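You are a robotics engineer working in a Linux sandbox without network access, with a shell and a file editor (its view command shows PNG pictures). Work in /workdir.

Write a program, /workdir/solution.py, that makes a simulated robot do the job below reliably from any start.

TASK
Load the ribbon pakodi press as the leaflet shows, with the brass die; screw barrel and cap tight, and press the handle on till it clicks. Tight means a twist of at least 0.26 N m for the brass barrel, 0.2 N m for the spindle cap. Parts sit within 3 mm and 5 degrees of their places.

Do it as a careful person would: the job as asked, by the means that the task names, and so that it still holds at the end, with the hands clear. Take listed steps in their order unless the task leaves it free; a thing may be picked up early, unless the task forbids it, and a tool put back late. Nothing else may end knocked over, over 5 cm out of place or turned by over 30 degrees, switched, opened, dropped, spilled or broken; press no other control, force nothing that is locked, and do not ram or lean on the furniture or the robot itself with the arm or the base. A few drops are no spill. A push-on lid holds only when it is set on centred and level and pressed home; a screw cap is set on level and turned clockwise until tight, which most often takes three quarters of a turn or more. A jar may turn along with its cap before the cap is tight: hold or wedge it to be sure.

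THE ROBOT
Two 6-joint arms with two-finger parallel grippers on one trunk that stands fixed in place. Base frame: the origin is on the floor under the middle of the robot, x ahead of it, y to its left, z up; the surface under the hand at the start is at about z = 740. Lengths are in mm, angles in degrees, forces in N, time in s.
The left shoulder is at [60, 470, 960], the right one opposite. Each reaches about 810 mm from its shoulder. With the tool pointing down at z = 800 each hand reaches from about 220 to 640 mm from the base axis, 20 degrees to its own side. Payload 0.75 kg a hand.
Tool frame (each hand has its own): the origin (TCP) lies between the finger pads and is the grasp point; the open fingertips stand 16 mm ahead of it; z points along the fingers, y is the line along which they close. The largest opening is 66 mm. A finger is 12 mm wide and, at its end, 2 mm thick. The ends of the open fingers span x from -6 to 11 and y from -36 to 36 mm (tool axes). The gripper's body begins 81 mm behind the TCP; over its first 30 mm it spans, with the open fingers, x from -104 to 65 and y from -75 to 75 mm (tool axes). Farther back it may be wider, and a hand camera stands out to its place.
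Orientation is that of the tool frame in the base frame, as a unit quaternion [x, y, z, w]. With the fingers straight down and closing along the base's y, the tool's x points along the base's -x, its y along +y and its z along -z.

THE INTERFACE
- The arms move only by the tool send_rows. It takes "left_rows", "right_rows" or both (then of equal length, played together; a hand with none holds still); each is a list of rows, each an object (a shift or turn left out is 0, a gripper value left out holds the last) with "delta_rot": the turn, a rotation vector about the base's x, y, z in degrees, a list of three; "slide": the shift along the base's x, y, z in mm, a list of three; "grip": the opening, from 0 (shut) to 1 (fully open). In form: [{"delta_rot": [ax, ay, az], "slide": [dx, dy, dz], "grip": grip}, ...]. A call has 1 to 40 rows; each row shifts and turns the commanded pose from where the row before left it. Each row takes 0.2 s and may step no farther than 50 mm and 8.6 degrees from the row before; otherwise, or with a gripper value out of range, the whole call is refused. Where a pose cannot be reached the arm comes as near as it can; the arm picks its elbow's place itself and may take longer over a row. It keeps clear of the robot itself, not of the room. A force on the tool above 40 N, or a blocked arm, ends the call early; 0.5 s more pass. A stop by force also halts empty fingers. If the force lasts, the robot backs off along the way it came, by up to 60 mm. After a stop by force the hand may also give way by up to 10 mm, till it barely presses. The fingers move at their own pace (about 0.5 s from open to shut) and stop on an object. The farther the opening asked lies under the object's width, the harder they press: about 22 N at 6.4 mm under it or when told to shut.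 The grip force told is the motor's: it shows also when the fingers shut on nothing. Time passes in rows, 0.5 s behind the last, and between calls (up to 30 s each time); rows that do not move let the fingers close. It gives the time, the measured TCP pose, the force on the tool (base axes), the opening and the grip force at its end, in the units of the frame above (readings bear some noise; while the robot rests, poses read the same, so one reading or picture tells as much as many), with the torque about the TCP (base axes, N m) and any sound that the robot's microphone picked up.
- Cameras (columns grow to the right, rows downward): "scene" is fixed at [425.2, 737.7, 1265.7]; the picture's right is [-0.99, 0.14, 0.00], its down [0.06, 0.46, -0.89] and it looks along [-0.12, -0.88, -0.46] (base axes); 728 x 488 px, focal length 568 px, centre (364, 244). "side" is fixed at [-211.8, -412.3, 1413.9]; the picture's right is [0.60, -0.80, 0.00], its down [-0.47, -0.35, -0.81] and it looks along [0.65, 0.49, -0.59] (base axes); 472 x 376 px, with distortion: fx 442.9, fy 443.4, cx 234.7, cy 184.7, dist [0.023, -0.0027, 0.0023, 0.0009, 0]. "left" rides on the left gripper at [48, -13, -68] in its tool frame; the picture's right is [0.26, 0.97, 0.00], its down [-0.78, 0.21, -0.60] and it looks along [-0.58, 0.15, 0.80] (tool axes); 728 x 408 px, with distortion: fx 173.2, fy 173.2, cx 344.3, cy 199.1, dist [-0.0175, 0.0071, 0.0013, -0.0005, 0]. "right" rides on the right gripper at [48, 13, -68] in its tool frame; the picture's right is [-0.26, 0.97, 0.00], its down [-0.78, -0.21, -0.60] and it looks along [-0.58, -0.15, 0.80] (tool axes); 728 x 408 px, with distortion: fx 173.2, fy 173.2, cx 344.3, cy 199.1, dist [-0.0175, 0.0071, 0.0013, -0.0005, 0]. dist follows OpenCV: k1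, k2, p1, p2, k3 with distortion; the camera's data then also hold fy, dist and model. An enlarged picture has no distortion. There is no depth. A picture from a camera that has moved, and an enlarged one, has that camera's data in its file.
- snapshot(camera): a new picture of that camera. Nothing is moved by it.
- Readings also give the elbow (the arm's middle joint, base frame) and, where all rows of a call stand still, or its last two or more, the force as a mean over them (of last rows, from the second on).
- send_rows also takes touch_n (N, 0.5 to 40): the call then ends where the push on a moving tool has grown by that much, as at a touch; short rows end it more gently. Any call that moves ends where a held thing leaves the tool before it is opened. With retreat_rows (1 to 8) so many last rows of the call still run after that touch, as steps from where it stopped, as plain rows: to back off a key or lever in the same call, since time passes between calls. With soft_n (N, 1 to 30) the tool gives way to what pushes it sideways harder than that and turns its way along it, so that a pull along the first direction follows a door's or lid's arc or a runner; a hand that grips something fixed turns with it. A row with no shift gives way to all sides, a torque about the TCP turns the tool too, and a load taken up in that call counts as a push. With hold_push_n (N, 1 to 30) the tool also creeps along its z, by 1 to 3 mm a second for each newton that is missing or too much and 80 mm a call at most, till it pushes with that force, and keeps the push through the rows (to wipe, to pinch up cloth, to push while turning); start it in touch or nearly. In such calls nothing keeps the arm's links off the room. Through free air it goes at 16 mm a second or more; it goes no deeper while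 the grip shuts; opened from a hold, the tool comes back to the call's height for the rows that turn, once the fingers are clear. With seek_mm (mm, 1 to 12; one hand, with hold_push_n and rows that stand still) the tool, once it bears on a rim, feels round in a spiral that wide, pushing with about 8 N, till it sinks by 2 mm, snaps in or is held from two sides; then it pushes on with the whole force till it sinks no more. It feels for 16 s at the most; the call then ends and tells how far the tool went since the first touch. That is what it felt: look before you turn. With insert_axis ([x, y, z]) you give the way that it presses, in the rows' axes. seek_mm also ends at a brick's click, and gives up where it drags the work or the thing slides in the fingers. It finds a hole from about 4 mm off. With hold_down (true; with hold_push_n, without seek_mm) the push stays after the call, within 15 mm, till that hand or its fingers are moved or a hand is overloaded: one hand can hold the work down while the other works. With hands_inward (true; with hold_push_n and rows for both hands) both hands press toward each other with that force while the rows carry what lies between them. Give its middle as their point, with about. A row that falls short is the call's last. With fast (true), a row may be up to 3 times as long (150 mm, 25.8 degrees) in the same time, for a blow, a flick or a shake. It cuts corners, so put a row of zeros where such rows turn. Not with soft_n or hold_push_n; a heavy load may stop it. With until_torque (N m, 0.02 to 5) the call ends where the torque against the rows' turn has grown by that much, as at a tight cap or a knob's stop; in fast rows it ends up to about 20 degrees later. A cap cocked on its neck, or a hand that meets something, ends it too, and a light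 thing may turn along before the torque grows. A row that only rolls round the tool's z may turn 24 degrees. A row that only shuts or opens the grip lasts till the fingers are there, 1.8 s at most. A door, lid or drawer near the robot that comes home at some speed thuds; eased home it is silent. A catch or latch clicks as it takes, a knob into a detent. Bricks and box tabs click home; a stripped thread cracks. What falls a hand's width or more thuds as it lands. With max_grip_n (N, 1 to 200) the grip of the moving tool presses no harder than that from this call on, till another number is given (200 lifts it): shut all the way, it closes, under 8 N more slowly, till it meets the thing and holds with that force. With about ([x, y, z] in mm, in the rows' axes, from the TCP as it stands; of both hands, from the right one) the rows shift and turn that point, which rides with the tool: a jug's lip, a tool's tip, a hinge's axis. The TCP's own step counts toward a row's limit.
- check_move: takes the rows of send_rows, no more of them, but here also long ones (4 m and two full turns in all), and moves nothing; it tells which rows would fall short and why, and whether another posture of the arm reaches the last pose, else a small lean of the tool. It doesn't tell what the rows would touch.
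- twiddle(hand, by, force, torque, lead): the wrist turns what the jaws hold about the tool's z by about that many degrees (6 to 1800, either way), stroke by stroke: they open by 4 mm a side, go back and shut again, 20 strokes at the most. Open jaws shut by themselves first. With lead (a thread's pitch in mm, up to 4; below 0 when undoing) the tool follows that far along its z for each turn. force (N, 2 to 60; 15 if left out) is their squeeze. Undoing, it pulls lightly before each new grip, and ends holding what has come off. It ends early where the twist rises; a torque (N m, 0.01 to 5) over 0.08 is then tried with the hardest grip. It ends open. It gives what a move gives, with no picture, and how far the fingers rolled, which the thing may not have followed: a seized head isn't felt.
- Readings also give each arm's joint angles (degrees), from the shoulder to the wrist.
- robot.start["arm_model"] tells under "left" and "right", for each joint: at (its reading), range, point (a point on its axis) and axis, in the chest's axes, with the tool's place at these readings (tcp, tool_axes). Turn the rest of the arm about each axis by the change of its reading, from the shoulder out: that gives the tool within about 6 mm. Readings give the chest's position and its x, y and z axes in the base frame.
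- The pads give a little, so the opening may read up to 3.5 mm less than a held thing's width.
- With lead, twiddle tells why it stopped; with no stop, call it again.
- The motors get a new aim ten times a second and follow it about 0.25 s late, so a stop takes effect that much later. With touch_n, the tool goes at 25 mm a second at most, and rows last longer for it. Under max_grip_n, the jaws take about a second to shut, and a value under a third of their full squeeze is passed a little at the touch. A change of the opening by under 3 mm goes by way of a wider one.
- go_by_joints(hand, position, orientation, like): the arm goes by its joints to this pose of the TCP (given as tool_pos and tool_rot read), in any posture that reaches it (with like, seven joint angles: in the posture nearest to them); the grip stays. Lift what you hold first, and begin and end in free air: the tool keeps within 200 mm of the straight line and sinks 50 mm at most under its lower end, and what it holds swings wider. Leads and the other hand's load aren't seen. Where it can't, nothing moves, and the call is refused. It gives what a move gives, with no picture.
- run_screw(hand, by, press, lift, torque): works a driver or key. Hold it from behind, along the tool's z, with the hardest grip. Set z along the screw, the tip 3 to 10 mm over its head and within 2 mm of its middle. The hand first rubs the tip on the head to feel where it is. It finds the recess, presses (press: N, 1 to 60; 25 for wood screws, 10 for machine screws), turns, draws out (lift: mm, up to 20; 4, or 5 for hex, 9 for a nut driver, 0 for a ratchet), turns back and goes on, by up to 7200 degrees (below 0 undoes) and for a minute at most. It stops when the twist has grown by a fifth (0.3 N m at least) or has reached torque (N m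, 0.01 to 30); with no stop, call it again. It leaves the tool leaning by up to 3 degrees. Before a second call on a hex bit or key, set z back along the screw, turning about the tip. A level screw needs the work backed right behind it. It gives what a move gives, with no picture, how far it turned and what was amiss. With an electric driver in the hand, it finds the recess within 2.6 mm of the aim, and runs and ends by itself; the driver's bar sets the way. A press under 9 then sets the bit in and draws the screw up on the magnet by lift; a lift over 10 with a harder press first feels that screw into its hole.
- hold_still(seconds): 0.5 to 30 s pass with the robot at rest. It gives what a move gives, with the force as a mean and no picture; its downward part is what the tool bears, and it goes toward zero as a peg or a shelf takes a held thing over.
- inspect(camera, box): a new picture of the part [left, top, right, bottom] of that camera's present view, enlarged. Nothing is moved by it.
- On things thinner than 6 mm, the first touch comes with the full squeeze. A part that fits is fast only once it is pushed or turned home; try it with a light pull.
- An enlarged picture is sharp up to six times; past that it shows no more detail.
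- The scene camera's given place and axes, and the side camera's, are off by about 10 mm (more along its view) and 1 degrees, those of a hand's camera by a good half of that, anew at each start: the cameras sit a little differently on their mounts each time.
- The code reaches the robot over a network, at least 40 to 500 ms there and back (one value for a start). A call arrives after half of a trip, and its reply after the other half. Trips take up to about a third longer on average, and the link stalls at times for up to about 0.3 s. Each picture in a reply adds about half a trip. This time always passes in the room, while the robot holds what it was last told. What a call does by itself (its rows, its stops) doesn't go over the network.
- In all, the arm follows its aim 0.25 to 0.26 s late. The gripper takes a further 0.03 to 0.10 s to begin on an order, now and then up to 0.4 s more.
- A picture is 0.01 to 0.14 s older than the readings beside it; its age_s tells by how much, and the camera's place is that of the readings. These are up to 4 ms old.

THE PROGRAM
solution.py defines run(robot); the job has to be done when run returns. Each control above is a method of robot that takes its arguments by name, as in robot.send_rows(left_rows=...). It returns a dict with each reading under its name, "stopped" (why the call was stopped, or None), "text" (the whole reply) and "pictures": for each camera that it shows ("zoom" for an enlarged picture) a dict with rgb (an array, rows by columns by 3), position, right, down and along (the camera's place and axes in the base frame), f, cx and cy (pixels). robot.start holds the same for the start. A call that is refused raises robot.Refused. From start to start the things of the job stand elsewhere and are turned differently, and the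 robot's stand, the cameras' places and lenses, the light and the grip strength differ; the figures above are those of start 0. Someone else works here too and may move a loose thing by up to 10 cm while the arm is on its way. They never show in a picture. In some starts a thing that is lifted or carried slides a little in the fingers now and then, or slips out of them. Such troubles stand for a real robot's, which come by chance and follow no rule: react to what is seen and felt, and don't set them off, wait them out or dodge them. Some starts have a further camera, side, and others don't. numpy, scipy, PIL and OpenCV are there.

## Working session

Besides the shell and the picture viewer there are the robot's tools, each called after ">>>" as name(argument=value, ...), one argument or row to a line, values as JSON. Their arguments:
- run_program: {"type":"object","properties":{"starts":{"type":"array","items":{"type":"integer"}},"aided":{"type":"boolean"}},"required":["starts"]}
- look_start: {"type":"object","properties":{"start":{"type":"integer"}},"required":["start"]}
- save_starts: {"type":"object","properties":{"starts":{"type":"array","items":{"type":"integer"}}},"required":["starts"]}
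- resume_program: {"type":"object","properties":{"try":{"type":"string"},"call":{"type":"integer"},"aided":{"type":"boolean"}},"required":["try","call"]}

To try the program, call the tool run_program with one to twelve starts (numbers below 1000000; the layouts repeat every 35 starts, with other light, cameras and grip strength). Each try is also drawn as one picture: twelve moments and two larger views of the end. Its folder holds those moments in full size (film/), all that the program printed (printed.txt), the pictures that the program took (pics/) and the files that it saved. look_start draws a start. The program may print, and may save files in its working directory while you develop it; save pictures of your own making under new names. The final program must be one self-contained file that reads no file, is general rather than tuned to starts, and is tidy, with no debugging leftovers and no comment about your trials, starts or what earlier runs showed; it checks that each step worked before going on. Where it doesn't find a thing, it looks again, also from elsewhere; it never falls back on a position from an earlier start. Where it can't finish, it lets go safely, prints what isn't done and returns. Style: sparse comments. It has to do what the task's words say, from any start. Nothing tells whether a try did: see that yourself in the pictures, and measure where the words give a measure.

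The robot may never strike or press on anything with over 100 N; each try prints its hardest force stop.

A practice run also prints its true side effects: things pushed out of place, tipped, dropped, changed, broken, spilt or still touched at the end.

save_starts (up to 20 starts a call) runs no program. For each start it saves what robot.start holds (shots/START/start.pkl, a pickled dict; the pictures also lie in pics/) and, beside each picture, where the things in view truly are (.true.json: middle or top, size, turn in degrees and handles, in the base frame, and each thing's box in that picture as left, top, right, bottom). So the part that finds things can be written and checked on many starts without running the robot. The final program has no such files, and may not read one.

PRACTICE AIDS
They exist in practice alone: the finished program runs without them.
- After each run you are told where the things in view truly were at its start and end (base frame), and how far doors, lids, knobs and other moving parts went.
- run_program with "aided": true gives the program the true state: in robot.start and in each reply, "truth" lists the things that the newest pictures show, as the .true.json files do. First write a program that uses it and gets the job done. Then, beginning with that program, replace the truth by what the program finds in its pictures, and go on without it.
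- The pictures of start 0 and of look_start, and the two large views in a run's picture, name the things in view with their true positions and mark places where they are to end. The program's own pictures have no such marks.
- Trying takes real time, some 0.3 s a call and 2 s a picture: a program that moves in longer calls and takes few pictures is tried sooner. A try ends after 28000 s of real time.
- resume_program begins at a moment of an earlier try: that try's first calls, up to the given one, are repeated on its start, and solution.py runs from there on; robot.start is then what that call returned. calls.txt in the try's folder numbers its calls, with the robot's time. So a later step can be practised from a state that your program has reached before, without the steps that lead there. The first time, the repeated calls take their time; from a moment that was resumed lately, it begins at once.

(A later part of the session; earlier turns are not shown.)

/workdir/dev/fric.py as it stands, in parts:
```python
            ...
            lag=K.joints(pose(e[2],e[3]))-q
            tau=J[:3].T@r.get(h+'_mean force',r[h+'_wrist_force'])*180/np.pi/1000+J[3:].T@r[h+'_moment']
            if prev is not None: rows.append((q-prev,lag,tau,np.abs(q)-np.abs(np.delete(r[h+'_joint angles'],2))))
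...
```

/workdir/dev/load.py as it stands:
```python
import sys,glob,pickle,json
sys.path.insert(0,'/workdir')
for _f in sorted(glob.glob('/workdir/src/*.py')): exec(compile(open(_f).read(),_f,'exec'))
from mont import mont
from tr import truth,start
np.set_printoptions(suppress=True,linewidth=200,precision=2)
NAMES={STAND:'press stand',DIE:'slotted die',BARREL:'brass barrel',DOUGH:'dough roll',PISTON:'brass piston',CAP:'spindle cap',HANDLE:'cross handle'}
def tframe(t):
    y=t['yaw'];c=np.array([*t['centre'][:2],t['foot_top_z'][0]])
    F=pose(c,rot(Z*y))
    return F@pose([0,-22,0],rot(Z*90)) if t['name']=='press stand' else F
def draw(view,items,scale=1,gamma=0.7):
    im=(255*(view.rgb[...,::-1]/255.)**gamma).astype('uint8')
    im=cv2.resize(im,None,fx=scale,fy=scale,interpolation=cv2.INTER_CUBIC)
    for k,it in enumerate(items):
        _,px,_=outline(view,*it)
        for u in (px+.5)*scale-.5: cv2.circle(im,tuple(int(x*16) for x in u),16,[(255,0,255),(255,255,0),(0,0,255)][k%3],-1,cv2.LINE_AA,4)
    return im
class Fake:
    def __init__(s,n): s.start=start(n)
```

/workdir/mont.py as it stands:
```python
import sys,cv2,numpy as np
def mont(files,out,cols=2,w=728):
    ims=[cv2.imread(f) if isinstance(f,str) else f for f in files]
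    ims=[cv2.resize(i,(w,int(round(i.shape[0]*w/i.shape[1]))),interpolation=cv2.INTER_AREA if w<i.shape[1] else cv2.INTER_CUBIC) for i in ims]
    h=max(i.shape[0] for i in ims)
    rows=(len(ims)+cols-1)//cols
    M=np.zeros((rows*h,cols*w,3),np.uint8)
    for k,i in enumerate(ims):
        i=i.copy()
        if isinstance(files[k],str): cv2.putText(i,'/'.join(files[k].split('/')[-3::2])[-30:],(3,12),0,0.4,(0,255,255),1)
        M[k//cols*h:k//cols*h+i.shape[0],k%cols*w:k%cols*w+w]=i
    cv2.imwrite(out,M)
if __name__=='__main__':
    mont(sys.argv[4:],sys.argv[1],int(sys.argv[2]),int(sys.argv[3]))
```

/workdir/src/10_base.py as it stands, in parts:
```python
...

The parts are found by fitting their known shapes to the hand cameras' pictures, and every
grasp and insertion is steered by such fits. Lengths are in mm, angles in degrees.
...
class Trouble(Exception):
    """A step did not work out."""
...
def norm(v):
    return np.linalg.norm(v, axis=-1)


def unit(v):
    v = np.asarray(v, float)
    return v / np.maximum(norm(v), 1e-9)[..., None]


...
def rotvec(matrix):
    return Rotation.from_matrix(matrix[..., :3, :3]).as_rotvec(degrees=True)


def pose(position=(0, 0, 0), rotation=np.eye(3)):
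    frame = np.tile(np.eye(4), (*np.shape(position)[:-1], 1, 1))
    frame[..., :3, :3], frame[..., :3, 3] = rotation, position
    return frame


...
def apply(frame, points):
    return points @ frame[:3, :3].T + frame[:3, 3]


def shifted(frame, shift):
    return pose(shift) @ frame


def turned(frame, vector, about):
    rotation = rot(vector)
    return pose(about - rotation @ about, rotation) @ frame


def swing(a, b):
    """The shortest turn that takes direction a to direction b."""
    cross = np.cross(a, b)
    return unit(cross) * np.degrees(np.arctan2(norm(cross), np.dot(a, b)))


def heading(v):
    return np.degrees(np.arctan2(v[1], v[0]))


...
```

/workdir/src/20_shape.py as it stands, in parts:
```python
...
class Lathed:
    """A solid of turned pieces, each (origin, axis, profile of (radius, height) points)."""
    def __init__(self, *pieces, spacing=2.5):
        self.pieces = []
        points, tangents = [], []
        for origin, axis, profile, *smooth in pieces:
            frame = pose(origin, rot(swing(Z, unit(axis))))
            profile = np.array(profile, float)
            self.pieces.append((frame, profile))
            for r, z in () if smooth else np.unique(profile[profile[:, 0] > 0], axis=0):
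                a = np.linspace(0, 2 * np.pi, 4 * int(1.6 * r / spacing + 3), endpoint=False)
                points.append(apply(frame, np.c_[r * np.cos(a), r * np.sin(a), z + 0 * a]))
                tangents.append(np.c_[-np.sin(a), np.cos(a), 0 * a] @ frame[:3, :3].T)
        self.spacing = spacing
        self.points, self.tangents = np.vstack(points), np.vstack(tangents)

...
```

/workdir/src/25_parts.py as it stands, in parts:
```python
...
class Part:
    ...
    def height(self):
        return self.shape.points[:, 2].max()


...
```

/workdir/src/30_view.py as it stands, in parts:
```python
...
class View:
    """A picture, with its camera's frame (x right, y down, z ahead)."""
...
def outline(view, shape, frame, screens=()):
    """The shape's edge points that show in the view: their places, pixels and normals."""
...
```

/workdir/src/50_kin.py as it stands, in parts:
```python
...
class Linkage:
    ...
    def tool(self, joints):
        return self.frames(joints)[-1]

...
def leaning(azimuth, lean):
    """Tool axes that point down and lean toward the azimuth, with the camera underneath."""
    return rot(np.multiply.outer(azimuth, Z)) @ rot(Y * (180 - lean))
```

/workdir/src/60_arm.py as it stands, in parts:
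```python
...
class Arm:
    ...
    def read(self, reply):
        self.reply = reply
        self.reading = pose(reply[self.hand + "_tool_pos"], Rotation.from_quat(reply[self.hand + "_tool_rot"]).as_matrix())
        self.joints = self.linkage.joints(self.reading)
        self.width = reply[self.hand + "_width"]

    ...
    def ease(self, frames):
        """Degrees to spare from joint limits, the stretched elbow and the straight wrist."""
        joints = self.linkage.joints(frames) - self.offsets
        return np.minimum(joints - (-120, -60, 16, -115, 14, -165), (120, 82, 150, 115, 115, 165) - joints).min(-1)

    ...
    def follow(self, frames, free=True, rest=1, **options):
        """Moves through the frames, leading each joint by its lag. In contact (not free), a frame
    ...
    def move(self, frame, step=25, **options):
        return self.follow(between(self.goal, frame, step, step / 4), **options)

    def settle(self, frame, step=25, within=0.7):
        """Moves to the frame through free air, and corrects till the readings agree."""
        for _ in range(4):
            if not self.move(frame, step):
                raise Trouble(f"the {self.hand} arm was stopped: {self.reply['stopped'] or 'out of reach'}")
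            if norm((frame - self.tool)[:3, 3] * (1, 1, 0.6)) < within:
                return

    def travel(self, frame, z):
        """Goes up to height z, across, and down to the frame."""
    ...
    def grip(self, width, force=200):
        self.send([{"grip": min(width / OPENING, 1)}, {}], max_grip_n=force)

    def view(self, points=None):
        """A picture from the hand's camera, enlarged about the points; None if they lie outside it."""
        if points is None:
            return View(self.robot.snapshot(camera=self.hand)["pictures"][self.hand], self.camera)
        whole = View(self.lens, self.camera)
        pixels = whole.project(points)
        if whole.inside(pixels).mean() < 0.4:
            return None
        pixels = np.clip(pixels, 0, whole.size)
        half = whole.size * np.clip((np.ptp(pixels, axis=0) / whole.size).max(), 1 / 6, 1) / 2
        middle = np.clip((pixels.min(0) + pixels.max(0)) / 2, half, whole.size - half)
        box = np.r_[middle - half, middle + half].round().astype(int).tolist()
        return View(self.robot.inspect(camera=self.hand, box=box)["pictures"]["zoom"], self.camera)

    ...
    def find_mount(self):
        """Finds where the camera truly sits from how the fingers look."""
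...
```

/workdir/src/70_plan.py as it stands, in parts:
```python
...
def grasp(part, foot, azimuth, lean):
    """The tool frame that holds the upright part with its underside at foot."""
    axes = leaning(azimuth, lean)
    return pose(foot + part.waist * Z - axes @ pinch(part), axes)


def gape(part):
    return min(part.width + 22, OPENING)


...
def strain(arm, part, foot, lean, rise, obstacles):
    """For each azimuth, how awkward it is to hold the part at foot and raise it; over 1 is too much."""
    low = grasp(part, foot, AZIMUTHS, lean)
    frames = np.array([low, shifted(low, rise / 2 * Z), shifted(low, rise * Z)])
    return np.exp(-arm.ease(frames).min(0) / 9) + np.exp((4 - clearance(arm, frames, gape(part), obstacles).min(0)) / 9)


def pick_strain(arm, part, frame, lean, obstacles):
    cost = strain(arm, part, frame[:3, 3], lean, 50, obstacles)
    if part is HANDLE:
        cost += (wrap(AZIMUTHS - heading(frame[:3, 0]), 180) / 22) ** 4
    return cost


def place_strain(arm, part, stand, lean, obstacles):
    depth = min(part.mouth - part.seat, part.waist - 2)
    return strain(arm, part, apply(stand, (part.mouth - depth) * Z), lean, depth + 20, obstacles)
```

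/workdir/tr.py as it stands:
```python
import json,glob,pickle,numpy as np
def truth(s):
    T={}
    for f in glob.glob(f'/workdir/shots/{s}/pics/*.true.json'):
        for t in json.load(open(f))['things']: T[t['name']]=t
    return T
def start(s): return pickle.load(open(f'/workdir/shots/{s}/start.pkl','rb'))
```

```bash
cd /workdir && df -h . | tail -1 && du -sh runs && cat > src/80_job.py <<'E'
# ---------------------------------------------------------------- the job

def righted(frame, height=0.0):
    """The frame set upright about its point at that height."""
    return turned(frame, swing(frame[:3, 2], Z), apply(frame, height * Z))


class Job:
    def __init__(self, robot):
        self.robot = robot
        self.arms = [Arm(robot, hand) for hand in HANDS]
        self.places = {}
        self.fitted = []
        self.others = []
        self.held = None

    def obstacles(self, *without):
        return np.array(self.others + [(*apply(frame, np.array([x, y, 0]))[:2], radius, frame[2, 3] + top)
                                       for part, frame in self.places.items() if part not in without
                                       for x, y, radius, top in part.bulk])

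    def ceiling(self, part=None):
        """A height at which the hand, with the part in it, passes over everything."""
        return max(frame[2, 3] + other.height for other, frame in self.places.items()) + 50 + (part.waist if part else 10)

    def press_shape(self):
        """The stand with the parts on it that show from the side."""
        pieces = [(frame[:3, 3] + part.seat * Z, frame[:3, 2], profile) for part in self.fitted if part in (BARREL, CAP)
                  for frame, profile in part.shape.pieces]
        return Lathed(*STAND.shape.given, *pieces)

    def park(self, arm):
        arm.travel(pose(arm.linkage.shoulder + (330, -40 * arm.side, 110), leaning(0, 0)), TABLE + 330)

    def calibrate(self):
        """Finds the joints' offsets from how the stand looks from several postures."""
        sights = []
        for arm in self.arms:
            spot = self.places[STAND][:3, 3] + 175 * Z
            frames = np.concatenate([pose(spot - 25 * axes[:, :, 2], axes) for axes in
                                     (leaning(AZIMUTHS[abs(AZIMUTHS) < 110], lean) for lean in (15, 30, 45, 55))])
            frames = frames[arm.ease(frames) > min(6, arm.ease(frames).max() / 2)]
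            postures, chosen = arm.linkage.joints(frames), [arm.ease(frames).argmax()] if len(frames) else []
            while 0 < len(chosen) < 4:
                chosen.append(norm(postures[:, None] - postures[chosen]).min(1).argmax())
            for frame in frames[chosen]:
                arm.travel(frame, frame[2, 3])
                stand, score = arm.see(STAND.shape, self.places[STAND], 12, 3)
                if score > 0.35:
                    sights.append((arm, arm.joints, inv(arm.tool) @ stand))
            self.park(arm)
        guess = self.places[STAND]

        def misfit(values):
            stand = guess @ pose(values[12:15], rot(values[15] * Z))
            errors = [values[:12] / np.tile([1.5, 0.4, 0.4, 4, 2, 3], 2), [(stand[2, 3] - TABLE) / 2]]
            for arm, joints, seen in sights:
                offsets = values[:12].reshape(2, 6)[self.arms.index(arm)]
                error = inv(stand) @ arm.linkage.tool(joints + offsets) @ seen
                errors += [apply(error, 90 * Z) - 90 * Z, rotvec(error) / 0.3]
            return np.concatenate(errors)

        values = least_squares(misfit, np.zeros(16), loss="soft_l1", f_scale=2).x
        self.calibration = misfit(values)[13:].reshape(-1, 6)
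        self.arms[0].offsets, self.arms[1].offsets = values[:12].reshape(2, 6)
        for arm in self.arms:
            arm.goal = arm.tool
        self.places[STAND] = guess @ pose(values[12:15], rot(values[15] * Z))

    def update(self, arm, part, spread):
        frame, score = arm.see(part.shape, self.places[part], spread, 0.7)
        if score < 0.3:
            raise Trouble(f"the {part.name} is not where it was")
        self.places[part] = righted(frame, part.waist)

    def pick(self, arm, part, azimuth, lean):
        def hold(rise=0):
            return grasp(part, self.places[part][:3, 3] + rise * Z, azimuth, lean)

        arm.grip(gape(part))
        arm.travel(hold(50), self.ceiling())
        self.update(arm, part, 7)
        arm.settle(hold(24), within=1.5)
        self.update(arm, part, 2)
        arm.settle(hold(), 8)
        self.update(arm, part, 1.5)
        if norm((hold() - arm.tool)[:3, 3]) > 1.2:
            arm.settle(hold(), 8)
        arm.grip(0, part.squeeze)
        if abs(arm.width - part.width + 1.5) > 4:
            raise Trouble(f"the fingers missed the {part.name}")
        self.held = inv(arm.tool) @ self.places[part]
        self.held[1, 3] = 0
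        self.feel(arm, part)
        arm.move(hold(50), 10)
        self.feel(arm, part)

    def feel(self, arm, part):
        frame, score = arm.see(part.shape, arm.tool @ self.held, 2, 4)
        if score < 0.3:
            raise Trouble(f"the {part.name} is not in the hand")
        self.held = inv(arm.tool) @ frame
        return frame

    def align(self, arm, part, gap, spread, within):
        """Brings the held part upright and over the press's axis, gap mm above where it enters."""
        for _ in range(5):
            held = self.feel(arm, part)
            stand, score = arm.see(self.press_shape(), self.places[STAND], spread, 0.5, [(part.shape, held)],
                                   above=part.mouth - (110 if part is HANDLE else 30))
            if score < 0.25:
                raise Trouble("the press is not where it was")
            self.places[STAND] = righted(stand, part.mouth)
            shift = apply(self.places[STAND], (part.mouth + gap) * Z) - held[:3, 3]
            tilt = swing(held[:3, 2], Z)
            goal = shifted(turned(arm.tool, tilt, held[:3, 3]), shift)
            if norm(shift * (1, 1, 0.4)) < within and norm(tilt) < 1 + within:
                break
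            arm.settle(goal, 10, 0.6 * within)
            spread = 2
        return goal

    def bring(self, arm, part, azimuth, lean):
        arm.travel(grasp(part, apply(self.places[STAND], (part.mouth + 22) * Z), azimuth, lean), self.ceiling(part))
        self.align(arm, part, 16, 5, 4)
        return self.align(arm, part, 7 if part is DIE else 4, 2, 0.6)

    def choose(self, part):
        options = []
        for arm in self.arms:
            for lean in LEANS:
                taking = pick_strain(arm, part, self.places[part], lean, self.obstacles(part))
                putting = place_strain(arm, part, self.places[STAND], lean, self.obstacles(part, STAND, *self.fitted))
                options.append((taking.min() + putting.min() + 0.006 * abs(lean - 40), arm, lean,
                                AZIMUTHS[taking.argmin()], AZIMUTHS[putting.argmin()]))
        return min(options, key=lambda option: option[0])


E
python3 - <<'E'
s=open('/workdir/src/20_shape.py').read()
s=s.replace("        self.pieces = []\n","        self.given, self.pieces = pieces, []\n")
open('/workdir/src/20_shape.py','w').write(s)
E
cat > dev/tap.py <<'E'
# exec'd after the sources: logs calls and fits
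import os,time,pickle
_LOG=open('log.txt','a');_FITS=[];_CALLS=[];_N=[0];_T0=time.process_time()
np.set_printoptions(suppress=True,linewidth=220,precision=2)
def log(*a): print(_N[0],*a,file=_LOG,flush=True)
def r1(v,n=1): return ' '.join('%.*f'%(n,x) for x in np.ravel(v))
class Tap:
    def __init__(s,robot): s.r=robot;s.start=robot.start;s.Refused=robot.Refused
    def __getattr__(s,name):
        def call(**k):
            _N[0]+=1
            rep=getattr(s.r,name)(**k)
            _CALLS.append((_N[0],name,k,{a:b for a,b in rep.items() if a!='pictures'}))
            for p in rep.get('pictures',{}).values(): p['n']=_N[0]
            if rep.get('truth'): Tap.truth={t['name']:t for t in rep['truth']}
            extra=[l for l in rep['text'].split('\n') if not l.startswith(('left_','right_','clock','chest'))]
            if name not in('snapshot','inspect') and extra: log('TEXT',rep['stopped'],'|',' / '.join(extra)[:400])
            return rep
        return call
def _draw(view,items):
    im=(255*(view.rgb[...,::-1]/255.)**.7).astype('uint8').copy()
    for k,it in enumerate(items):
        for u in outline(view,*it)[1]: cv2.circle(im,tuple(int(x*16) for x in u),18,[(255,0,255),(255,255,0)][k],-1,cv2.LINE_AA,4)
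    return im
_vi=View.__init__
def _view_init(s,p,f): _vi(s,p,f);s.n=p.get('n',0)
View.__init__=_view_init
_fit=fit
def _nm(shape): return next((p.name for p in (STAND,*ORDER) if p.shape is shape),type(shape).__name__)
def fit(view,shape,guess,spread,tilt,screens=(),**k):
    F,sc=_fit(view,shape,guess,spread,tilt,screens,**k)
    os.makedirs('ov',exist_ok=True)
    im=_draw(view,[(shape,F,screens)]);cv2.putText(im,'%d %s %.2f'%(view.n,_nm(shape),sc),(5,25),0,.9,(0,255,255),2)
    cv2.imwrite('ov/%03d.jpg'%view.n,im,[1,80])
    log('fit',_nm(shape),'%.2f'%sc,'at',r1(F[:3,3]),'d',r1((F-guess)[:3,3]),'tilt',r1(swing(Z,F[:3,2])[:2]),'yaw',r1(heading(F[:3,0])))
    _FITS.append(dict(n=view.n,cam=view.frame,name=_nm(shape),guess=guess,spread=spread,tilt=tilt,F=F,score=sc,screens=[(_nm(a),getattr(a,'width',0),b) for a,b in screens]))
    return F,sc
_send=Arm.send
def _send2(s,rows,**k):
    cmd,goal=s.command,s.goal
    ok=_send(s,rows,**k);r=s.reply;h=s.hand
    log(h[0],'t%.0f'%r['clock'],'n%d'%len(rows),'p',r1(s.tool[:3,3]),'az',r1(heading(s.tool[:3,1])-90),'err',r1((s.tool-goal)[:3,3]),'/',r1(rotvec(s.tool@inv(goal))),'lag',r1(s.linkage.joints(cmd)-s.joints,2),'F',r1(r[h+'_wrist_force'],0),'M',r1(r[h+'_moment'],2),'w',s.width,r[h+'_gripper_force'],k or '')
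    return ok
Arm.send=_send2
def dump(**k): pickle.dump(dict(fits=_FITS,calls=_CALLS,**k),open('log.pkl','wb'));log('cpu %.0f'%(time.process_time()-_T0))
E
cat > solution.py <<'E'
exec(open('/workdir/dev/load.py').read()); exec(open('/workdir/dev/tap.py').read())
def layout(robot):
    T={t['name']:t for t in robot.start['truth']}
    for s in range(35):
        U=truth(s)
        if all(norm(np.subtract(U[n]['centre'],t['centre']))<3 for n,t in T.items() if n in NAMES.values()): return U
def setup(robot):
    T=layout(robot);job=Job(robot)
    job.places={p:tframe(T[n]) for p,n in NAMES.items()};job.others=[(*T['sev die']['centre'][:2],25,770)]
    for arm in job.arms:
        arm.move(shifted(arm.tool,40*unit((arm.linkage.shoulder-arm.tool[:3,3])*(1,1,0))))
    for arm in job.arms:
        job.park(arm);log('mount',arm.find_mount(),arm.mount[:3,3])
    job.calibrate();log('cal\n',job.calibration,[a.offsets for a in job.arms],job.places[STAND][:3,3],tframe(T['press stand'])[:3,3])
    return job
def run(robot):
    robot=Tap(robot)
    try:
        job=setup(robot)
        cost,arm,lean,a1,a2=job.choose(DIE);log('choose',cost,arm.hand,lean,a1,a2)
        job.pick(arm,DIE,a1,lean);goal=job.bring(arm,DIE,a2,lean)
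        arm.grip(60)
        arm.move(shifted(arm.tool,60*Z))
        job.places[DIE]=shifted(job.places[STAND],88*Z);job.fitted.append(DIE)
        arm.see(DIE.shape,job.places[DIE],2,3,[(STAND.shape,job.places[STAND])])
        job.park(arm)
        cost,arm,lean,a1,a2=job.choose(BARREL);log('choose',cost,arm.hand,lean,a1,a2)
        job.pick(arm,BARREL,a1,lean);goal=job.bring(arm,BARREL,a2,lean)
        for d in range(4,33,4): arm.move(shifted(goal,-d*Z),3,free=False)
        job.feel(arm,BARREL);arm.see(STAND.shape,job.places[STAND],2,.5)
        foot=(arm.tool@job.held)[:3,3];foot[:2]=job.places[STAND][:2,3]
        ok=AZIMUTHS[strain(arm,BARREL,foot,lean,1,job.obstacles(BARREL,STAND,DIE))<.5];hi,lo=ok.max(),max(ok.min(),ok.max()-90);log('range',hi,lo)
        arm.move(grasp(BARREL,foot-6*Z,a2,lean),3,free=False)
        total=0
        arm.grip(66);arm.goal=arm.tool;arm.move(shifted(arm.tool,5*Z));az=a2
        for stroke in range(10):
            arm.follow([grasp(BARREL,foot+3*Z,a,lean) for a in np.linspace(az,hi,14)])
            F,sc=arm.see(BARREL.shape,pose(foot),2,1);S,sc=arm.see(STAND.shape,job.places[STAND],2,1,[(BARREL.shape,F)])
            log('REL',total,(inv(S)@F)[:3,3],'stand yaw',heading(S[:3,0]),Tap.truth.get('brass barrel'))
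            foot=righted(F,70)[:3,3]
            arm.settle(grasp(BARREL,foot,hi,lean));arm.grip(0);az=hi;m0=None;stop=False
            while az>lo+1 and not stop:
                az-=10;total+=10
                stop=not arm.move(grasp(BARREL,foot-8*Z,az,lean),free=False,rest=0)
                stop|=abs(arm.reply[arm.hand+'_moment'][2])>.42
            arm.move(grasp(BARREL,foot,heading(arm.tool[:3,1])-90,lean),free=False)
            arm.grip(66)
            if stop: break
        F,sc=arm.see(BARREL.shape,pose(foot),2,1);S,sc=arm.see(STAND.shape,job.places[STAND],2,1,[(BARREL.shape,F)])
        log('REL',total,(inv(S)@F)[:3,3],'stand yaw',heading(S[:3,0]),Tap.truth.get('brass barrel'))
        job.park(arm)
    except Trouble as e: print('trouble',e)
    finally: dump()
E
```

```text
/dev/vda        252G  2.4G   79G   3% /
787M	runs
```

>>> run_program(
  starts=[0,13],
  aided=true,
)

```text
start 0: the program ran to its end; ended at 414 s after 367 calls; force stops 1, the hardest at 40 N; side effects: none; picture: runs/009_start0/film.png
truly, at the start (base frame, mm): press stand middle [456.0, -56.0, 791.0], turned 86.0 degrees; slotted die middle [317.0, 261.0, 768.0], turned -101.0 degrees; dough roll middle [265.0, 46.0, 773.0], turned 101.0 degrees; brass piston middle [302.0, -153.0, 753.0], turned -23.0 degrees; brass barrel middle [499.0, 125.0, 785.0], turned 45.0 degrees; spindle cap middle [500.0, -205.0, 792.0], turned 3.0 degrees; cross handle middle [380.0, -299.0, 753.0], turned 170.0 degrees; sev die middle [300.0, 177.0, 768.0], turned -101.0 degrees; die rest middle [309.0, 219.0, 753.0], turned -101.0 degrees; steel saucer middle [470.0, 260.0, 746.0], turned -90.0 degrees
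truly, at the end (base frame, mm): press stand middle [462.0, -35.0, 791.0], turned 76.0 degrees; slotted die middle [482.0, -41.0, 830.0], turned -66.0 degrees; dough roll middle [265.0, 46.0, 773.0], turned 101.0 degrees; brass piston middle [302.0, -153.0, 753.0], turned -23.0 degrees; brass barrel middle [483.0, -40.0, 879.0], turned -22.0 degrees; spindle cap middle [500.0, -205.0, 792.0], turned 3.0 degrees; cross handle middle [380.0, -299.0, 753.0], turned 170.0 degrees; steel saucer middle [470.0, 260.0, 746.0], turned -90.0 degrees; die rest middle [309.0, 219.0, 753.0], turned -101.0 degrees; sev die middle [300.0, 177.0, 768.0], turned -101.0 degrees; empty tin middle [610.0, 660.0, 763.0], turned -90.0 degrees

start 13: the program ran to its end; ended at 363 s after 323 calls; force stops 0; side effects: none; picture: runs/009_start13/film.png
truly, at the start (base frame, mm): press stand middle [427.0, 31.0, 791.0], turned -150.0 degrees; slotted die middle [342.0, 371.0, 768.0], turned -100.0 degrees; dough roll middle [566.0, 279.0, 773.0], turned -152.0 degrees; brass piston middle [534.0, -225.0, 753.0], turned -88.0 degrees; brass barrel middle [460.0, 241.0, 785.0], turned 30.0 degrees; spindle cap middle [393.0, -292.0, 792.0], turned -117.0 degrees; cross handle middle [371.0, -179.0, 753.0], turned -142.0 degrees; sev die middle [328.0, 286.0, 768.0], turned -100.0 degrees; die rest middle [335.0, 328.0, 753.0], turned -100.0 degrees; steel saucer middle [470.0, 360.0, 746.0], turned -90.0 degrees
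truly, at the end (base frame, mm): press stand middle [449.0, 39.0, 791.0], turned -167.0 degrees; slotted die middle [444.0, 61.0, 830.0], turned -117.0 degrees; dough roll middle [566.0, 279.0, 773.0], turned -152.0 degrees; brass piston middle [534.0, -225.0, 753.0], turned -88.0 degrees; brass barrel middle [445.0, 61.0, 878.0], turned 175.0 degrees; spindle cap middle [393.0, -292.0, 792.0], turned -117.0 degrees; cross handle middle [371.0, -179.0, 753.0], turned -142.0 degrees; sev die middle [328.0, 286.0, 768.0], turned -100.0 degrees; steel saucer middle [470.0, 360.0, 746.0], turned -90.0 degrees; die rest middle [335.0, 328.0, 753.0], turned -100.0 degrees
```

```bash
cd /workdir/runs/009_start13 && wc log.txt && cut -c1-200 log.txt | head -150
```

```text
  601 14806 67368 log.txt
1 TEXT None | left joints allow a turn about the tool's z of: [210.0, -130.0]
1 l t1 n3 p 295.2 285.0 1085.4 az -0.2 err -0.0 -0.5 0.8 / 0.1 0.1 -0.0 lag 0.08 -0.72 0.54 -0.02 -0.34 0.08 F 5 -3 3 M 0.02 0.17 -0.03 w 66.0 0.1 
2 TEXT None | right joints allow a turn about the tool's z of: [110.0, -230.0]
2 r t2 n3 p 256.1 -120.2 1079.3 az 0.2 err 0.1 -0.1 -0.3 / -0.3 0.2 -0.0 lag 0.09 -0.84 0.55 -0.02 -0.48 0.07 F 4 6 2 M -0.12 0.07 -0.01 w 66.0 0.0 
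3 TEXT None | left joints allow a turn about the tool's z of: [180.0, -160.0]
3 l t4 n7 p 388.4 430.6 1068.1 az 0.0 err -1.7 0.7 -1.9 / -0.2 0.5 0.0 lag -0.12 0.44 -0.33 0.23 -0.40 -0.13 F -5 0 -2 M 0.06 0.12 0.01 w 66.0 0.0 
4 TEXT None | left joints allow a turn about the tool's z of: [180.0, -160.0]
4 l t5 n2 p 390.2 430.2 1069.3 az 0.0 err 0.1 0.3 -0.5 / -0.3 0.2 0.0 lag -0.49 0.31 -0.28 0.66 -0.51 -0.46 F -5 1 -3 M -0.06 0.06 0.03 w 66.0 0.1 
5 TEXT None | left joints allow a turn about the tool's z of: [180.0, -160.0]
5 l t6 n2 p 390.9 430.2 1069.9 az 0.0 err 0.7 -0.0 0.6 / -0.0 -0.1 0.0 lag -0.50 0.25 -0.10 0.65 -0.52 -0.47 F -5 0 -2 M 0.04 -0.05 0.01 w 40.0 0.1 {'max_grip_n': 200}
7 TEXT None | left joints allow a turn about the tool's z of: [180.0, -160.0]
7 l t8 n2 p 391.0 430.2 1069.9 az 0.0 err 0.8 -0.0 0.6 / -0.0 -0.1 0.0 lag -0.50 0.23 -0.08 0.65 -0.52 -0.47 F 1 -2 1 M 0.06 0.16 0.02 w 52.9 0.0 {'max_grip_n': 200}
9 TEXT None | left joints allow a turn about the tool's z of: [180.0, -160.0]
9 l t9 n2 p 391.0 430.3 1069.9 az 0.0 err 0.8 0.1 0.6 / 0.0 -0.1 0.0 lag -0.52 0.23 -0.08 0.65 -0.52 -0.49 F 1 -0 2 M 0.08 0.12 0.00 w 66.0 0.1 {'max_grip_n': 200}
10 fit Fingers 0.77 at 389.6 427.1 1072.7 d -1.4 -3.2 2.8 tilt -131.4 -122.9 yaw -179.9
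10 fit Fingers 0.77 at 389.5 427.0 1073.0 d -1.5 -3.3 3.1 tilt -178.6 -21.2 yaw -179.9
10 fit Fingers 0.77 at 389.6 427.2 1072.9 d -1.4 -3.1 3.0 tilt 134.9 -119.1 yaw 180.0
10 mount 0.7730884963680004 [ 46.68  -9.11 -65.45]
11 TEXT None | right joints allow a turn about the tool's z of: [160.0, -180.0]
11 r t13 n12 p 389.3 -430.8 1071.2 az -0.1 err -0.8 -0.7 1.2 / 0.7 0.5 -0.1 lag 0.53 -0.92 0.87 -0.74 -1.10 0.42 F 6 0 3 M -0.09 0.11 0.01 w 66.0 0.1 
12 TEXT None | right joints allow a turn about the tool's z of: [160.0, -180.0]
12 r t14 n2 p 389.8 -430.3 1070.8 az -0.1 err -0.3 -0.2 1.0 / 0.6 -0.1 -0.1 lag 1.00 -0.75 0.86 -1.35 -1.09 0.71 F 5 1 2 M 0.04 0.17 -0.01 w 66.0 0.1 
13 TEXT None | right joints allow a turn about the tool's z of: [160.0, -180.0]
13 r t15 n2 p 390.0 -429.5 1070.2 az 0.0 err 0.2 0.8 -0.6 / -0.2 -0.1 0.1 lag 0.72 -0.74 0.75 -1.11 -0.88 0.56 F 5 -0 1 M 0.05 0.07 -0.01 w 40.0 0.0 {'max_grip_n': 200}
15 TEXT None | right joints allow a turn about the tool's z of: [160.0, -180.0]
15 r t16 n2 p 389.9 -429.8 1070.2 az 0.0 err 0.1 0.5 -0.6 / -0.3 -0.1 0.1 lag 0.70 -0.73 0.73 -1.00 -0.90 0.54 F 5 0 1 M 0.07 0.08 0.00 w 52.9 0.1 {'max_grip_n': 200}
17 TEXT None | right joints allow a turn about the tool's z of: [160.0, -180.0]
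17 r t17 n2 p 389.8 -429.6 1070.2 az 0.0 err 0.0 0.7 -0.6 / -0.2 -0.1 0.1 lag 0.73 -0.70 0.70 -1.11 -0.88 0.57 F 2 0 0 M -0.07 -0.01 0.01 w 66.0 0.0 {'max_grip_n': 200}
18 fit Fingers 0.77 at 390.7 -426.0 1063.8 d 0.9 3.6 -6.4 tilt -93.3 -153.5 yaw 179.8
18 fit Fingers 0.76 at 390.4 -426.3 1064.0 d 0.6 3.3 -6.2 tilt -29.8 -177.2 yaw 179.7
18 fit Fingers 0.73 at 390.4 -426.1 1063.8 d 0.6 3.5 -6.4 tilt -115.1 -138.1 yaw 179.8
18 mount 0.7735316508138544 [ 49.44   8.91 -73.98]
19 TEXT None | left joints allow a turn about the tool's z of: [240.0, -100.0]
19 l t21 n14 p 398.1 48.7 933.0 az -5.7 err -5.4 -2.4 -3.7 / 0.3 -0.3 -0.7 lag 0.29 0.30 -1.10 -0.06 0.01 0.14 F -4 6 0 M 0.10 0.11 0.07 w 66.0 0.2 
20 TEXT None | left joints allow a turn about the tool's z of: [240.0, -100.0]
20 l t22 n2 p 405.0 51.3 936.8 az -4.8 err 1.5 0.2 0.1 / -0.4 -0.1 0.2 lag 0.23 0.25 -1.22 -0.19 0.48 0.44 F -3 5 -1 M -0.07 -0.11 -0.09 w 66.0 0.2 
21 fit stand 0.71 at 412.8 44.2 740.8 d -3.2 -5.8 0.8 tilt -1.3 0.1 yaw -60.9
22 TEXT None | left joints allow a turn about the tool's z of: [70.0, -280.0]
22 l t28 n27 p 410.9 67.0 930.4 az -71.1 err 1.9 -2.3 1.1 / -0.7 0.3 -1.1 lag -0.30 -1.42 0.19 -0.64 -1.30 0.43 F 5 -4 -3 M -0.02 0.05 -0.16 w 66.0 0.1 
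23 TEXT None | left joints allow a turn about the tool's z of: [70.0, -280.0]
23 l t29 n2 p 410.5 70.0 929.7 az -69.7 err 1.5 0.7 0.4 / 0.1 -0.2 0.3 lag -0.43 -1.37 0.19 -0.44 -0.92 0.17 F 6 -3 -2 M -0.06 0.02 -0.17 w 66.0 0.1 
24 fit stand 0.68 at 419.5 57.5 739.7 d 3.5 7.5 -0.3 tilt 0.5 -0.3 yaw -58.8
25 TEXT None | left joints allow a turn about the tool's z of: [130.0, -210.0]
25 l t33 n13 p 413.6 53.2 940.9 az -85.2 err -1.8 -3.3 1.8 / -1.3 0.4 -0.2 lag -0.50 -0.05 -0.52 0.99 -0.27 -0.50 F -6 6 -2 M -0.13 -0.05 0.04 w 66.0 0.0 
26 TEXT None | left joints allow a turn about the tool's z of: [130.0, -210.0]
26 l t34 n2 p 415.3 56.5 938.4 az -85.2 err -0.1 0.0 -0.7 / 0.2 0.2 -0.2 lag -0.49 -0.25 -0.28 0.99 -0.58 -0.64 F -6 6 -2 M -0.13 -0.07 -0.01 w 66.0 0.1 
27 fit stand 0.73 at 417.6 45.0 742.2 d 1.6 -5.1 2.2 tilt -1.3 -0.5 yaw -59.8
28 TEXT None | left joints allow a turn about the tool's z of: [280.0, -70.0]
28 l t39 n24 p 395.1 57.0 931.1 az -31.0 err -3.2 -3.3 1.8 / -0.3 -0.1 -1.0 lag -0.26 -1.09 0.01 0.11 0.08 -0.12 F 3 -6 -3 M 0.05 -0.01 0.15 w 66.0 0.2 
29 TEXT None | left joints allow a turn about the tool's z of: [280.0, -70.0]
29 l t40 n2 p 396.6 58.4 930.9 az -30.6 err -1.7 -1.9 1.6 / -0.3 -0.0 -0.6 lag -0.07 0.22 -0.52 -0.43 0.64 0.23 F -0 2 1 M -0.01 0.08 -0.15 w 66.0 0.0 
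30 fit stand 0.73 at 406.5 49.4 738.0 d -9.5 -0.6 -2.0 tilt -0.5 0.9 yaw -60.7
31 TEXT None | left joints allow a turn about the tool's z of: [180.0, -160.0]
31 l t45 n20 p 389.5 428.1 1072.9 az 0.0 err -0.6 -1.8 2.9 / -0.6 0.2 -0.0 lag -0.11 -0.92 0.53 0.17 -0.08 0.21 F 5 -1 2 M 0.04 -0.12 -0.02 w 66.0 0.1 
32 TEXT None | left joints allow a turn about the tool's z of: [180.0, -160.0]
32 l t46 n2 p 388.4 429.9 1070.1 az -0.1 err -1.7 0.0 0.3 / -0.2 0.2 -0.1 lag -0.33 -0.74 0.38 0.48 -0.38 -0.07 F 7 -1 2 M -0.02 0.16 -0.03 w 66.0 0.0 
33 TEXT None | right joints allow a turn about the tool's z of: [180.0, -160.0]
33 r t50 n16 p 400.0 41.3 928.3 az 61.1 err -9.8 2.1 -8.4 / -0.8 0.5 1.1 lag 0.18 0.23 -0.69 -1.44 -0.80 1.02 F -5 -6 -0 M -0.13 0.11 0.01 w 66.0 0.1 
34 TEXT None | right joints allow a turn about the tool's z of: [180.0, -160.0]
34 r t51 n2 p 412.9 38.3 936.6 az 60.0 err 3.1 -0.9 -0.1 / 0.0 -0.1 0.0 lag 0.39 -1.06 -0.37 -1.61 -0.80 1.47 F 3 4 -1 M -0.06 0.11 0.02 w 66.0 0.0 
35 TEXT None | right joints allow a turn about the tool's z of: [180.0, -160.0]
35 r t52 n2 p 411.1 39.5 936.7 az 60.0 err 1.3 0.3 0.0 / 0.2 -0.2 0.0 lag 0.59 -1.15 0.16 -1.67 -0.64 1.64 F 4 7 -0 M -0.03 0.05 0.04 w 66.0 0.1 
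36 fit stand 0.82 at 410.4 51.0 740.8 d -5.6 1.0 0.8 tilt 1.2 2.3 yaw -63.2
37 TEXT None | right joints allow a turn about the tool's z of: [80.0, -260.0]
37 r t56 n17 p 392.2 58.0 934.2 az -8.7 err -3.6 4.4 4.9 / 1.2 -1.5 1.2 lag -0.05 1.27 -2.65 -0.11 1.26 -0.34 F -1 -3 1 M 0.05 0.07 0.07 w 66.0 0.0 
38 TEXT None | right joints allow a turn about the tool's z of: [80.0, -260.0]
38 r t57 n2 p 396.6 52.7 929.3 az -10.1 err 0.8 -0.9 -0.0 / -0.2 -0.4 -0.1 lag -0.14 1.31 -2.95 0.40 1.27 -0.60 F -4 -11 0 M 0.07 -0.06 0.10 w 66.0 0.0 
39 fit stand 0.70 at 415.1 54.3 737.6 d -0.9 4.2 -2.4 tilt 2.5 0.7 yaw -62.3
40 TEXT None | right joints allow a turn about the tool's z of: [260.0, -90.0]
40 r t63 n28 p 413.2 37.4 930.9 az 77.3 err 2.5 7.1 1.6 / 0.6 0.9 2.3 lag 0.46 -1.50 0.63 1.69 -2.20 -1.48 F 6 6 -2 M -0.03 0.03 0.18 w 66.0 0.0 
41 TEXT None | right joints allow a turn about the tool's z of: [260.0, -90.0]
41 r t64 n2 p 410.8 30.2 929.2 az 74.9 err 0.1 -0.1 -0.1 / -0.1 -0.1 -0.1 lag 0.52 -1.48 0.58 1.74 -2.02 -1.48 F 5 6 -3 M -0.02 0.05 0.16 w 66.0 0.1 
42 fit stand 0.66 at 409.8 51.5 741.9 d -6.2 1.4 1.9 tilt 1.2 3.2 yaw -62.4
43 TEXT None | right joints allow a turn about the tool's z of: [90.0, -260.0]
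43 r t70 n27 p 389.4 42.1 932.3 az 37.8 err -9.8 3.8 3.0 / 0.9 1.5 2.8 lag 0.55 0.88 -0.58 -1.24 1.09 1.59 F 1 1 3 M 0.03 0.04 -0.04 w 66.0 0.0 
44 TEXT None | right joints allow a turn about the tool's z of: [90.0, -260.0]
44 r t71 n2 p 397.7 37.8 926.7 az 35.2 err -1.5 -0.5 -2.6 / -0.1 0.1 0.2 lag 0.47 0.85 -1.45 -0.68 1.35 0.94 F -2 -5 0 M 0.09 0.11 0.11 w 66.0 0.1 
45 fit stand 0.76 at 413.7 51.7 738.8 d -2.3 1.6 -1.2 tilt 2.2 2.0 yaw -62.8
46 TEXT None | right joints allow a turn about the tool's z of: [160.0, -180.0]
46 r t77 n23 p 391.2 -430.0 1079.4 az -0.5 err 1.1 0.1 9.4 / 0.0 0.5 -0.5 lag 0.41 -0.83 1.42 -0.67 -0.96 0.46 F 6 1 3 M -0.05 -0.15 0.01 w 66.0 0.0 
47 TEXT None | right joints allow a turn about the tool's z of: [160.0, -180.0]
47 r t78 n2 p 388.6 -430.2 1069.6 az -0.0 err -1.5 -0.1 -0.2 / 0.1 0.6 0.0 lag 0.60 -0.91 1.47 -0.92 -1.54 0.55 F 6 2 2 M -0.08 0.15 -0.04 w 66.0 0.0 
47 cal
 [[ 0.02 -0.27  0.18 -0.3  -0.39 -0.89]
 [-0.09  0.27 -0.04 -0.42  0.44 -0.78]
 [-0.24  0.34  0.25 -0.29  0.14  0.12]
 [-0.33  0.01 -0.28 -0.09 -0.7   0.14]
 [ 0.81 -0.13  0.27 -0.    0.36 -0.08]
 [-0.54 -0.35  0.09 -0.08  0.52  0.54]
 [ 0.1   0.03 -0.15 -0.61  0.07  0.51]
 [ 0.32  0.09 -0.17  0.47  0.26  0.36]] [array([-0.07,  0.17, -0.29,  0.58,  1.4 , -0.39]), array([ 0.76,  0.14, -0.21, -1.1 , -0.23, -2.72])] [413.63  52.27 740.6 ] [416.    50.05 740.  ]
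47 choose 0.1534983359932814 left 30.0 -100.0 -100.0
48 TEXT None | left joints allow a turn about the tool's z of: [180.0, -160.0]
48 l t79 n2 p 383.9 432.2 1071.4 az 0.2 err -1.1 0.3 0.7 / -0.0 -0.2 -0.0 lag -0.34 -0.38 0.11 0.45 -0.25 -0.09 F 0 0 0 M -0.02 0.03 -0.02 w 66.0 0.1 {'max_grip_n': 200}
49 TEXT None | left joints allow a turn about the tool's z of: [40.0, -300.0]
49 l t84 n23 p 338.3 374.7 844.8 az -100.7 err -4.1 1.0 0.1 / 0.1 1.3 -0.7 lag -0.32 0.22 0.54 -0.54 -1.65 0.53 F 1 0 2 M -0.04 0.15 -0.11 w 66.0 0.0 
50 TEXT None | left joints allow a turn about the tool's z of: [40.0, -300.0]
50 l t85 n2 p 342.2 374.1 830.0 az -100.0 err -0.2 0.4 0.3 / -0.1 -0.2 -0.0 lag -0.53 0.38 0.38 -0.42 -1.57 0.22 F 0 1 2 M -0.06 0.13 -0.08 w 66.0 0.0 
51 fit brass die 0.67 at 339.1 371.7 766.3 d -2.9 0.7 0.3 tilt 0.1 0.1 yaw -100.0
52 TEXT None | left joints allow a turn about the tool's z of: [40.0, -310.0]
52 l t86 n3 p 339.7 375.4 804.2 az -99.9 err 0.1 1.1 0.3 / 0.4 0.2 0.1 lag -0.39 0.50 0.48 -1.09 -1.56 1.01 F 1 0 4 M -0.03 0.10 -0.06 w 66.0 0.1 
53 fit brass die 0.72 at 338.9 371.4 766.3 d -0.1 -0.2 0.0 tilt 0.1 0.3 yaw -100.0
54 TEXT None | left joints allow a turn about the tool's z of: [30.0, -310.0]
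54 l t88 n5 p 338.4 374.1 779.1 az -100.0 err -1.0 -0.1 -0.9 / 0.1 0.1 -0.0 lag -0.37 0.43 0.32 -1.06 -1.35 0.95 F 0 -0 2 M 0.11 -0.08 0.00 w 66.0 0.0 
55 TEXT None | left joints allow a turn about the tool's z of: [30.0, -310.0]
55 l t89 n2 p 338.7 374.1 779.7 az -100.1 err -0.7 -0.0 -0.3 / 0.1 0.1 -0.1 lag -0.27 -0.69 -0.16 -1.12 -1.30 1.01 F -1 1 -4 M 0.05 -0.04 0.05 w 66.0 0.1 
56 TEXT None | left joints allow a turn about the tool's z of: [30.0, -310.0]
56 l t90 n2 p 340.1 374.2 780.1 az -100.0 err 0.7 0.1 0.1 / 0.1 -0.1 0.0 lag -0.22 -0.68 -0.07 -1.28 -1.28 1.21 F -2 -0 -4 M 0.09 -0.11 0.09 w 66.0 0.1 
57 fit brass die 0.73 at 339.2 371.3 766.4 d 0.3 -0.2 0.1 tilt 0.2 0.2 yaw -100.0
58 TEXT None | left joints allow a turn about the tool's z of: [30.0, -310.0]
58 l t91 n2 p 340.6 374.3 780.6 az -100.0 err 0.5 0.1 0.5 / 0.0 0.0 -0.0 lag -0.23 -0.63 0.03 -1.42 -1.40 1.37 F 3 -0 0 M 0.01 0.04 -0.10 w 47.4 31.9 {'max_grip_n': 200}
59 fit brass die 0.67 at 340.3 371.2 767.0 d 0.3 0.1 0.6 tilt 0.1 -0.3 yaw -99.8
60 TEXT None | left joints allow a turn about the tool's z of: [40.0, -300.0]
60 l t93 n6 p 339.5 372.7 830.1 az -99.9 err -0.1 -1.2 -0.0 / -0.6 -0.1 0.1 lag -0.33 -0.76 -0.26 -0.37 -1.23 0.36 F -0 -1 -5 M 0.02 -0.10 0.11 w 47.4 32.2 
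61 fit brass die 0.70 at 339.3 369.5 816.5 d -0.0 -0.0 -0.0 tilt -0.5 -0.4 yaw -99.7
62 TEXT None | left joints allow a turn about the tool's z of: [100.0, -250.0]
62 l t97 n16 p 409.2 53.8 887.4 az -100.4 err -4.9 -1.2 -5.9 / -0.1 0.8 -0.4 lag -0.20 0.00 -0.56 0.50 -0.99 -0.31 F -4 4 1 M 0.10 0.08 -0.07 w 47.4 32.1 
63 TEXT None | left joints allow a turn about the tool's z of: [90.0, -250.0]
63 l t98 n2 p 413.8 55.7 877.6 az -100.0 err -0.3 0.8 -0.7 / 0.2 0.7 0.0 lag -0.25 -0.27 -0.19 0.64 -1.75 -0.10 F -6 5 0 M 0.00 0.11 -0.05 w 47.4 32.1 
64 fit brass die 0.68 at 413.4 52.7 864.0 d 0.0 0.1 -0.0 tilt 0.2 0.5 yaw -99.8
65 fit Lathed 0.68 at 413.8 52.7 740.8 d 0.1 0.4 0.2 tilt 0.1 0.1 yaw -60.0
66 fit brass die 0.66 at 413.4 52.7 864.0 d -0.0 0.0 0.0 tilt 0.2 0.5 yaw -99.8
67 fit Lathed 0.68 at 413.7 52.8 740.8 d -0.2 0.2 -0.0 tilt 0.1 0.1 yaw -60.1
68 TEXT None | left joints allow a turn about the tool's z of: [90.0, -250.0]
68 l t100 n3 p 418.1 53.8 867.2 az -100.1 err 3.9 -1.8 3.8 / -0.3 -1.0 -0.1 lag -0.35 -0.20 0.43 0.24 -1.47 -0.22 F 1 -1 2 M 0.08 0.09 -0.12 w 47.4 31.8 
69 TEXT None | left joints allow a turn about the tool's z of: [90.0, -250.0]
69 l t101 n2 p 414.5 56.1 862.5 az -99.8 err 0.3 0.5 -0.8 / -0.2 -0.0 0.2 lag -0.44 -0.18 0.16 0.51 -1.08 -0.48 F -2 2 0 M -0.10 -0.14 0.07 w 47.4 31.4 
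70 TEXT None | left joints allow a turn about the tool's z of: [90.0, -250.0]
70 l t102 n2 p 413.4 56.4 862.0 az -99.7 err -0.8 0.8 -1.3 / -0.0 0.3 0.3 lag -0.49 -0.14 -0.68 0.86 -0.86 -0.50 F -2 3 0 M 0.00 0.05 -0.03 w 47.4 32.4 
71 TEXT None | left joints allow a turn about the tool's z of: [90.0, -250.0]
71 l t103 n2 p 413.7 55.6 863.3 az -100.1 err -0.5 -0.1 -0.0 / 0.1 -0.0 -0.1 lag -0.42 -0.11 -0.70 0.74 -0.90 -0.49 F -6 4 0 M -0.11 -0.12 0.07 w 47.4 32.0 
72 fit brass die 0.73 at 413.3 52.6 849.7 d 0.0 0.0 0.0 tilt 0.2 -0.0 yaw -100.0
73 fit Lathed 0.65 at 413.5 52.4 740.7 d -0.4 -0.3 -0.0 tilt -0.0 0.2 yaw -59.9
74 TEXT None | left joints allow a turn about the tool's z of: [90.0, -250.0]
74 l t104 n2 p 414.3 54.9 864.2 az -100.3 err -0.0 -0.6 0.9 / 0.2 -0.1 -0.2 lag -0.22 -0.13 -0.41 0.36 -1.13 -0.19 F -5 4 1 M -0.10 -0.07 0.11 w 47.4 32.2 
75 TEXT None | left joints allow a turn about the tool's z of: [90.0, -250.0]
75 l t105 n2 p 414.9 54.9 864.1 az -100.2 err 0.6 -0.6 0.8 / 0.1 -0.4 -0.1 lag -0.09 -0.34 0.17 -0.06 -1.04 0.00 F 2 -2 1 M 0.06 0.12 -0.10 w 47.4 32.0 
76 TEXT None | left joints allow a turn about the tool's z of: [90.0, -250.0]
76 l t106 n2 p 413.5 55.6 862.9 az -100.0 err -0.8 0.2 -0.5 / -0.2 0.4 0.1 lag -0.20 -0.12 0.02 0.49 -1.10 -0.20 F -3 2 2 M -0.07 -0.09 0.06 w 47.4 32.1 
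77 TEXT None | left joints allow a turn about the tool's z of: [90.0, -250.0]
77 l t107 n2 p 414.5 56.1 862.7 az -100.1 err 0.3 0.7 -0.6 / -0.0 0.1 0.0 lag -0.42 -0.80 -0.44 0.68 -1.24 -0.38 F -3 3 -2 M -0.01 -0.01 0.03 w 47.4 32.2 
78 fit brass die 0.73 at 414.2 53.1 849.1 d -0.0 0.0 0.0 tilt -0.0 0.1 yaw -100.0
79 fit Lathed 0.68 at 413.6 52.5 740.8 d -0.3 0.0 0.1 tilt 0.0 0.3 yaw -60.0
80 TEXT None | left joints allow a turn about the tool's z of: [90.0, -250.0]
80 l t108 n2 p 414.3 55.4 862.9 az -100.1 err -0.1 -0.0 -0.5 / -0.0 -0.0 -0.0 lag -0.40 -1.30 -0.51 0.70 -1.14 -0.46 F 0 -0 -3 M -0.01 0.13 -0.05 w 47.4 32.5 
81 fit brass die 0.70 at 414.0 52.4 849.3 d 0.0 -0.0 0.0 tilt -0.0 -0.0 yaw -100.0
82 fit Lathed 0.67 at 413.7 52.5 740.6 d -0.4 0.0 -0.3 tilt 0.0 0.2 yaw -60.0
83 TEXT None | left joints allow a turn about the tool's z of: [90.0, -250.0]
83 l t110 n2 p 414.7 55.1 863.4 az -100.0 err 0.4 -0.3 0.5 / -0.1 -0.0 0.1 lag -0.41 -1.28 -0.48 0.77 -1.06 -0.45 F 2 -2 -2 M 0.01 0.11 -0.03 w 60.5 0.1 {'max_grip_n': 200}
84 TEXT None | left joints allow a turn about the tool's z of: [100.0, -240.0]
```

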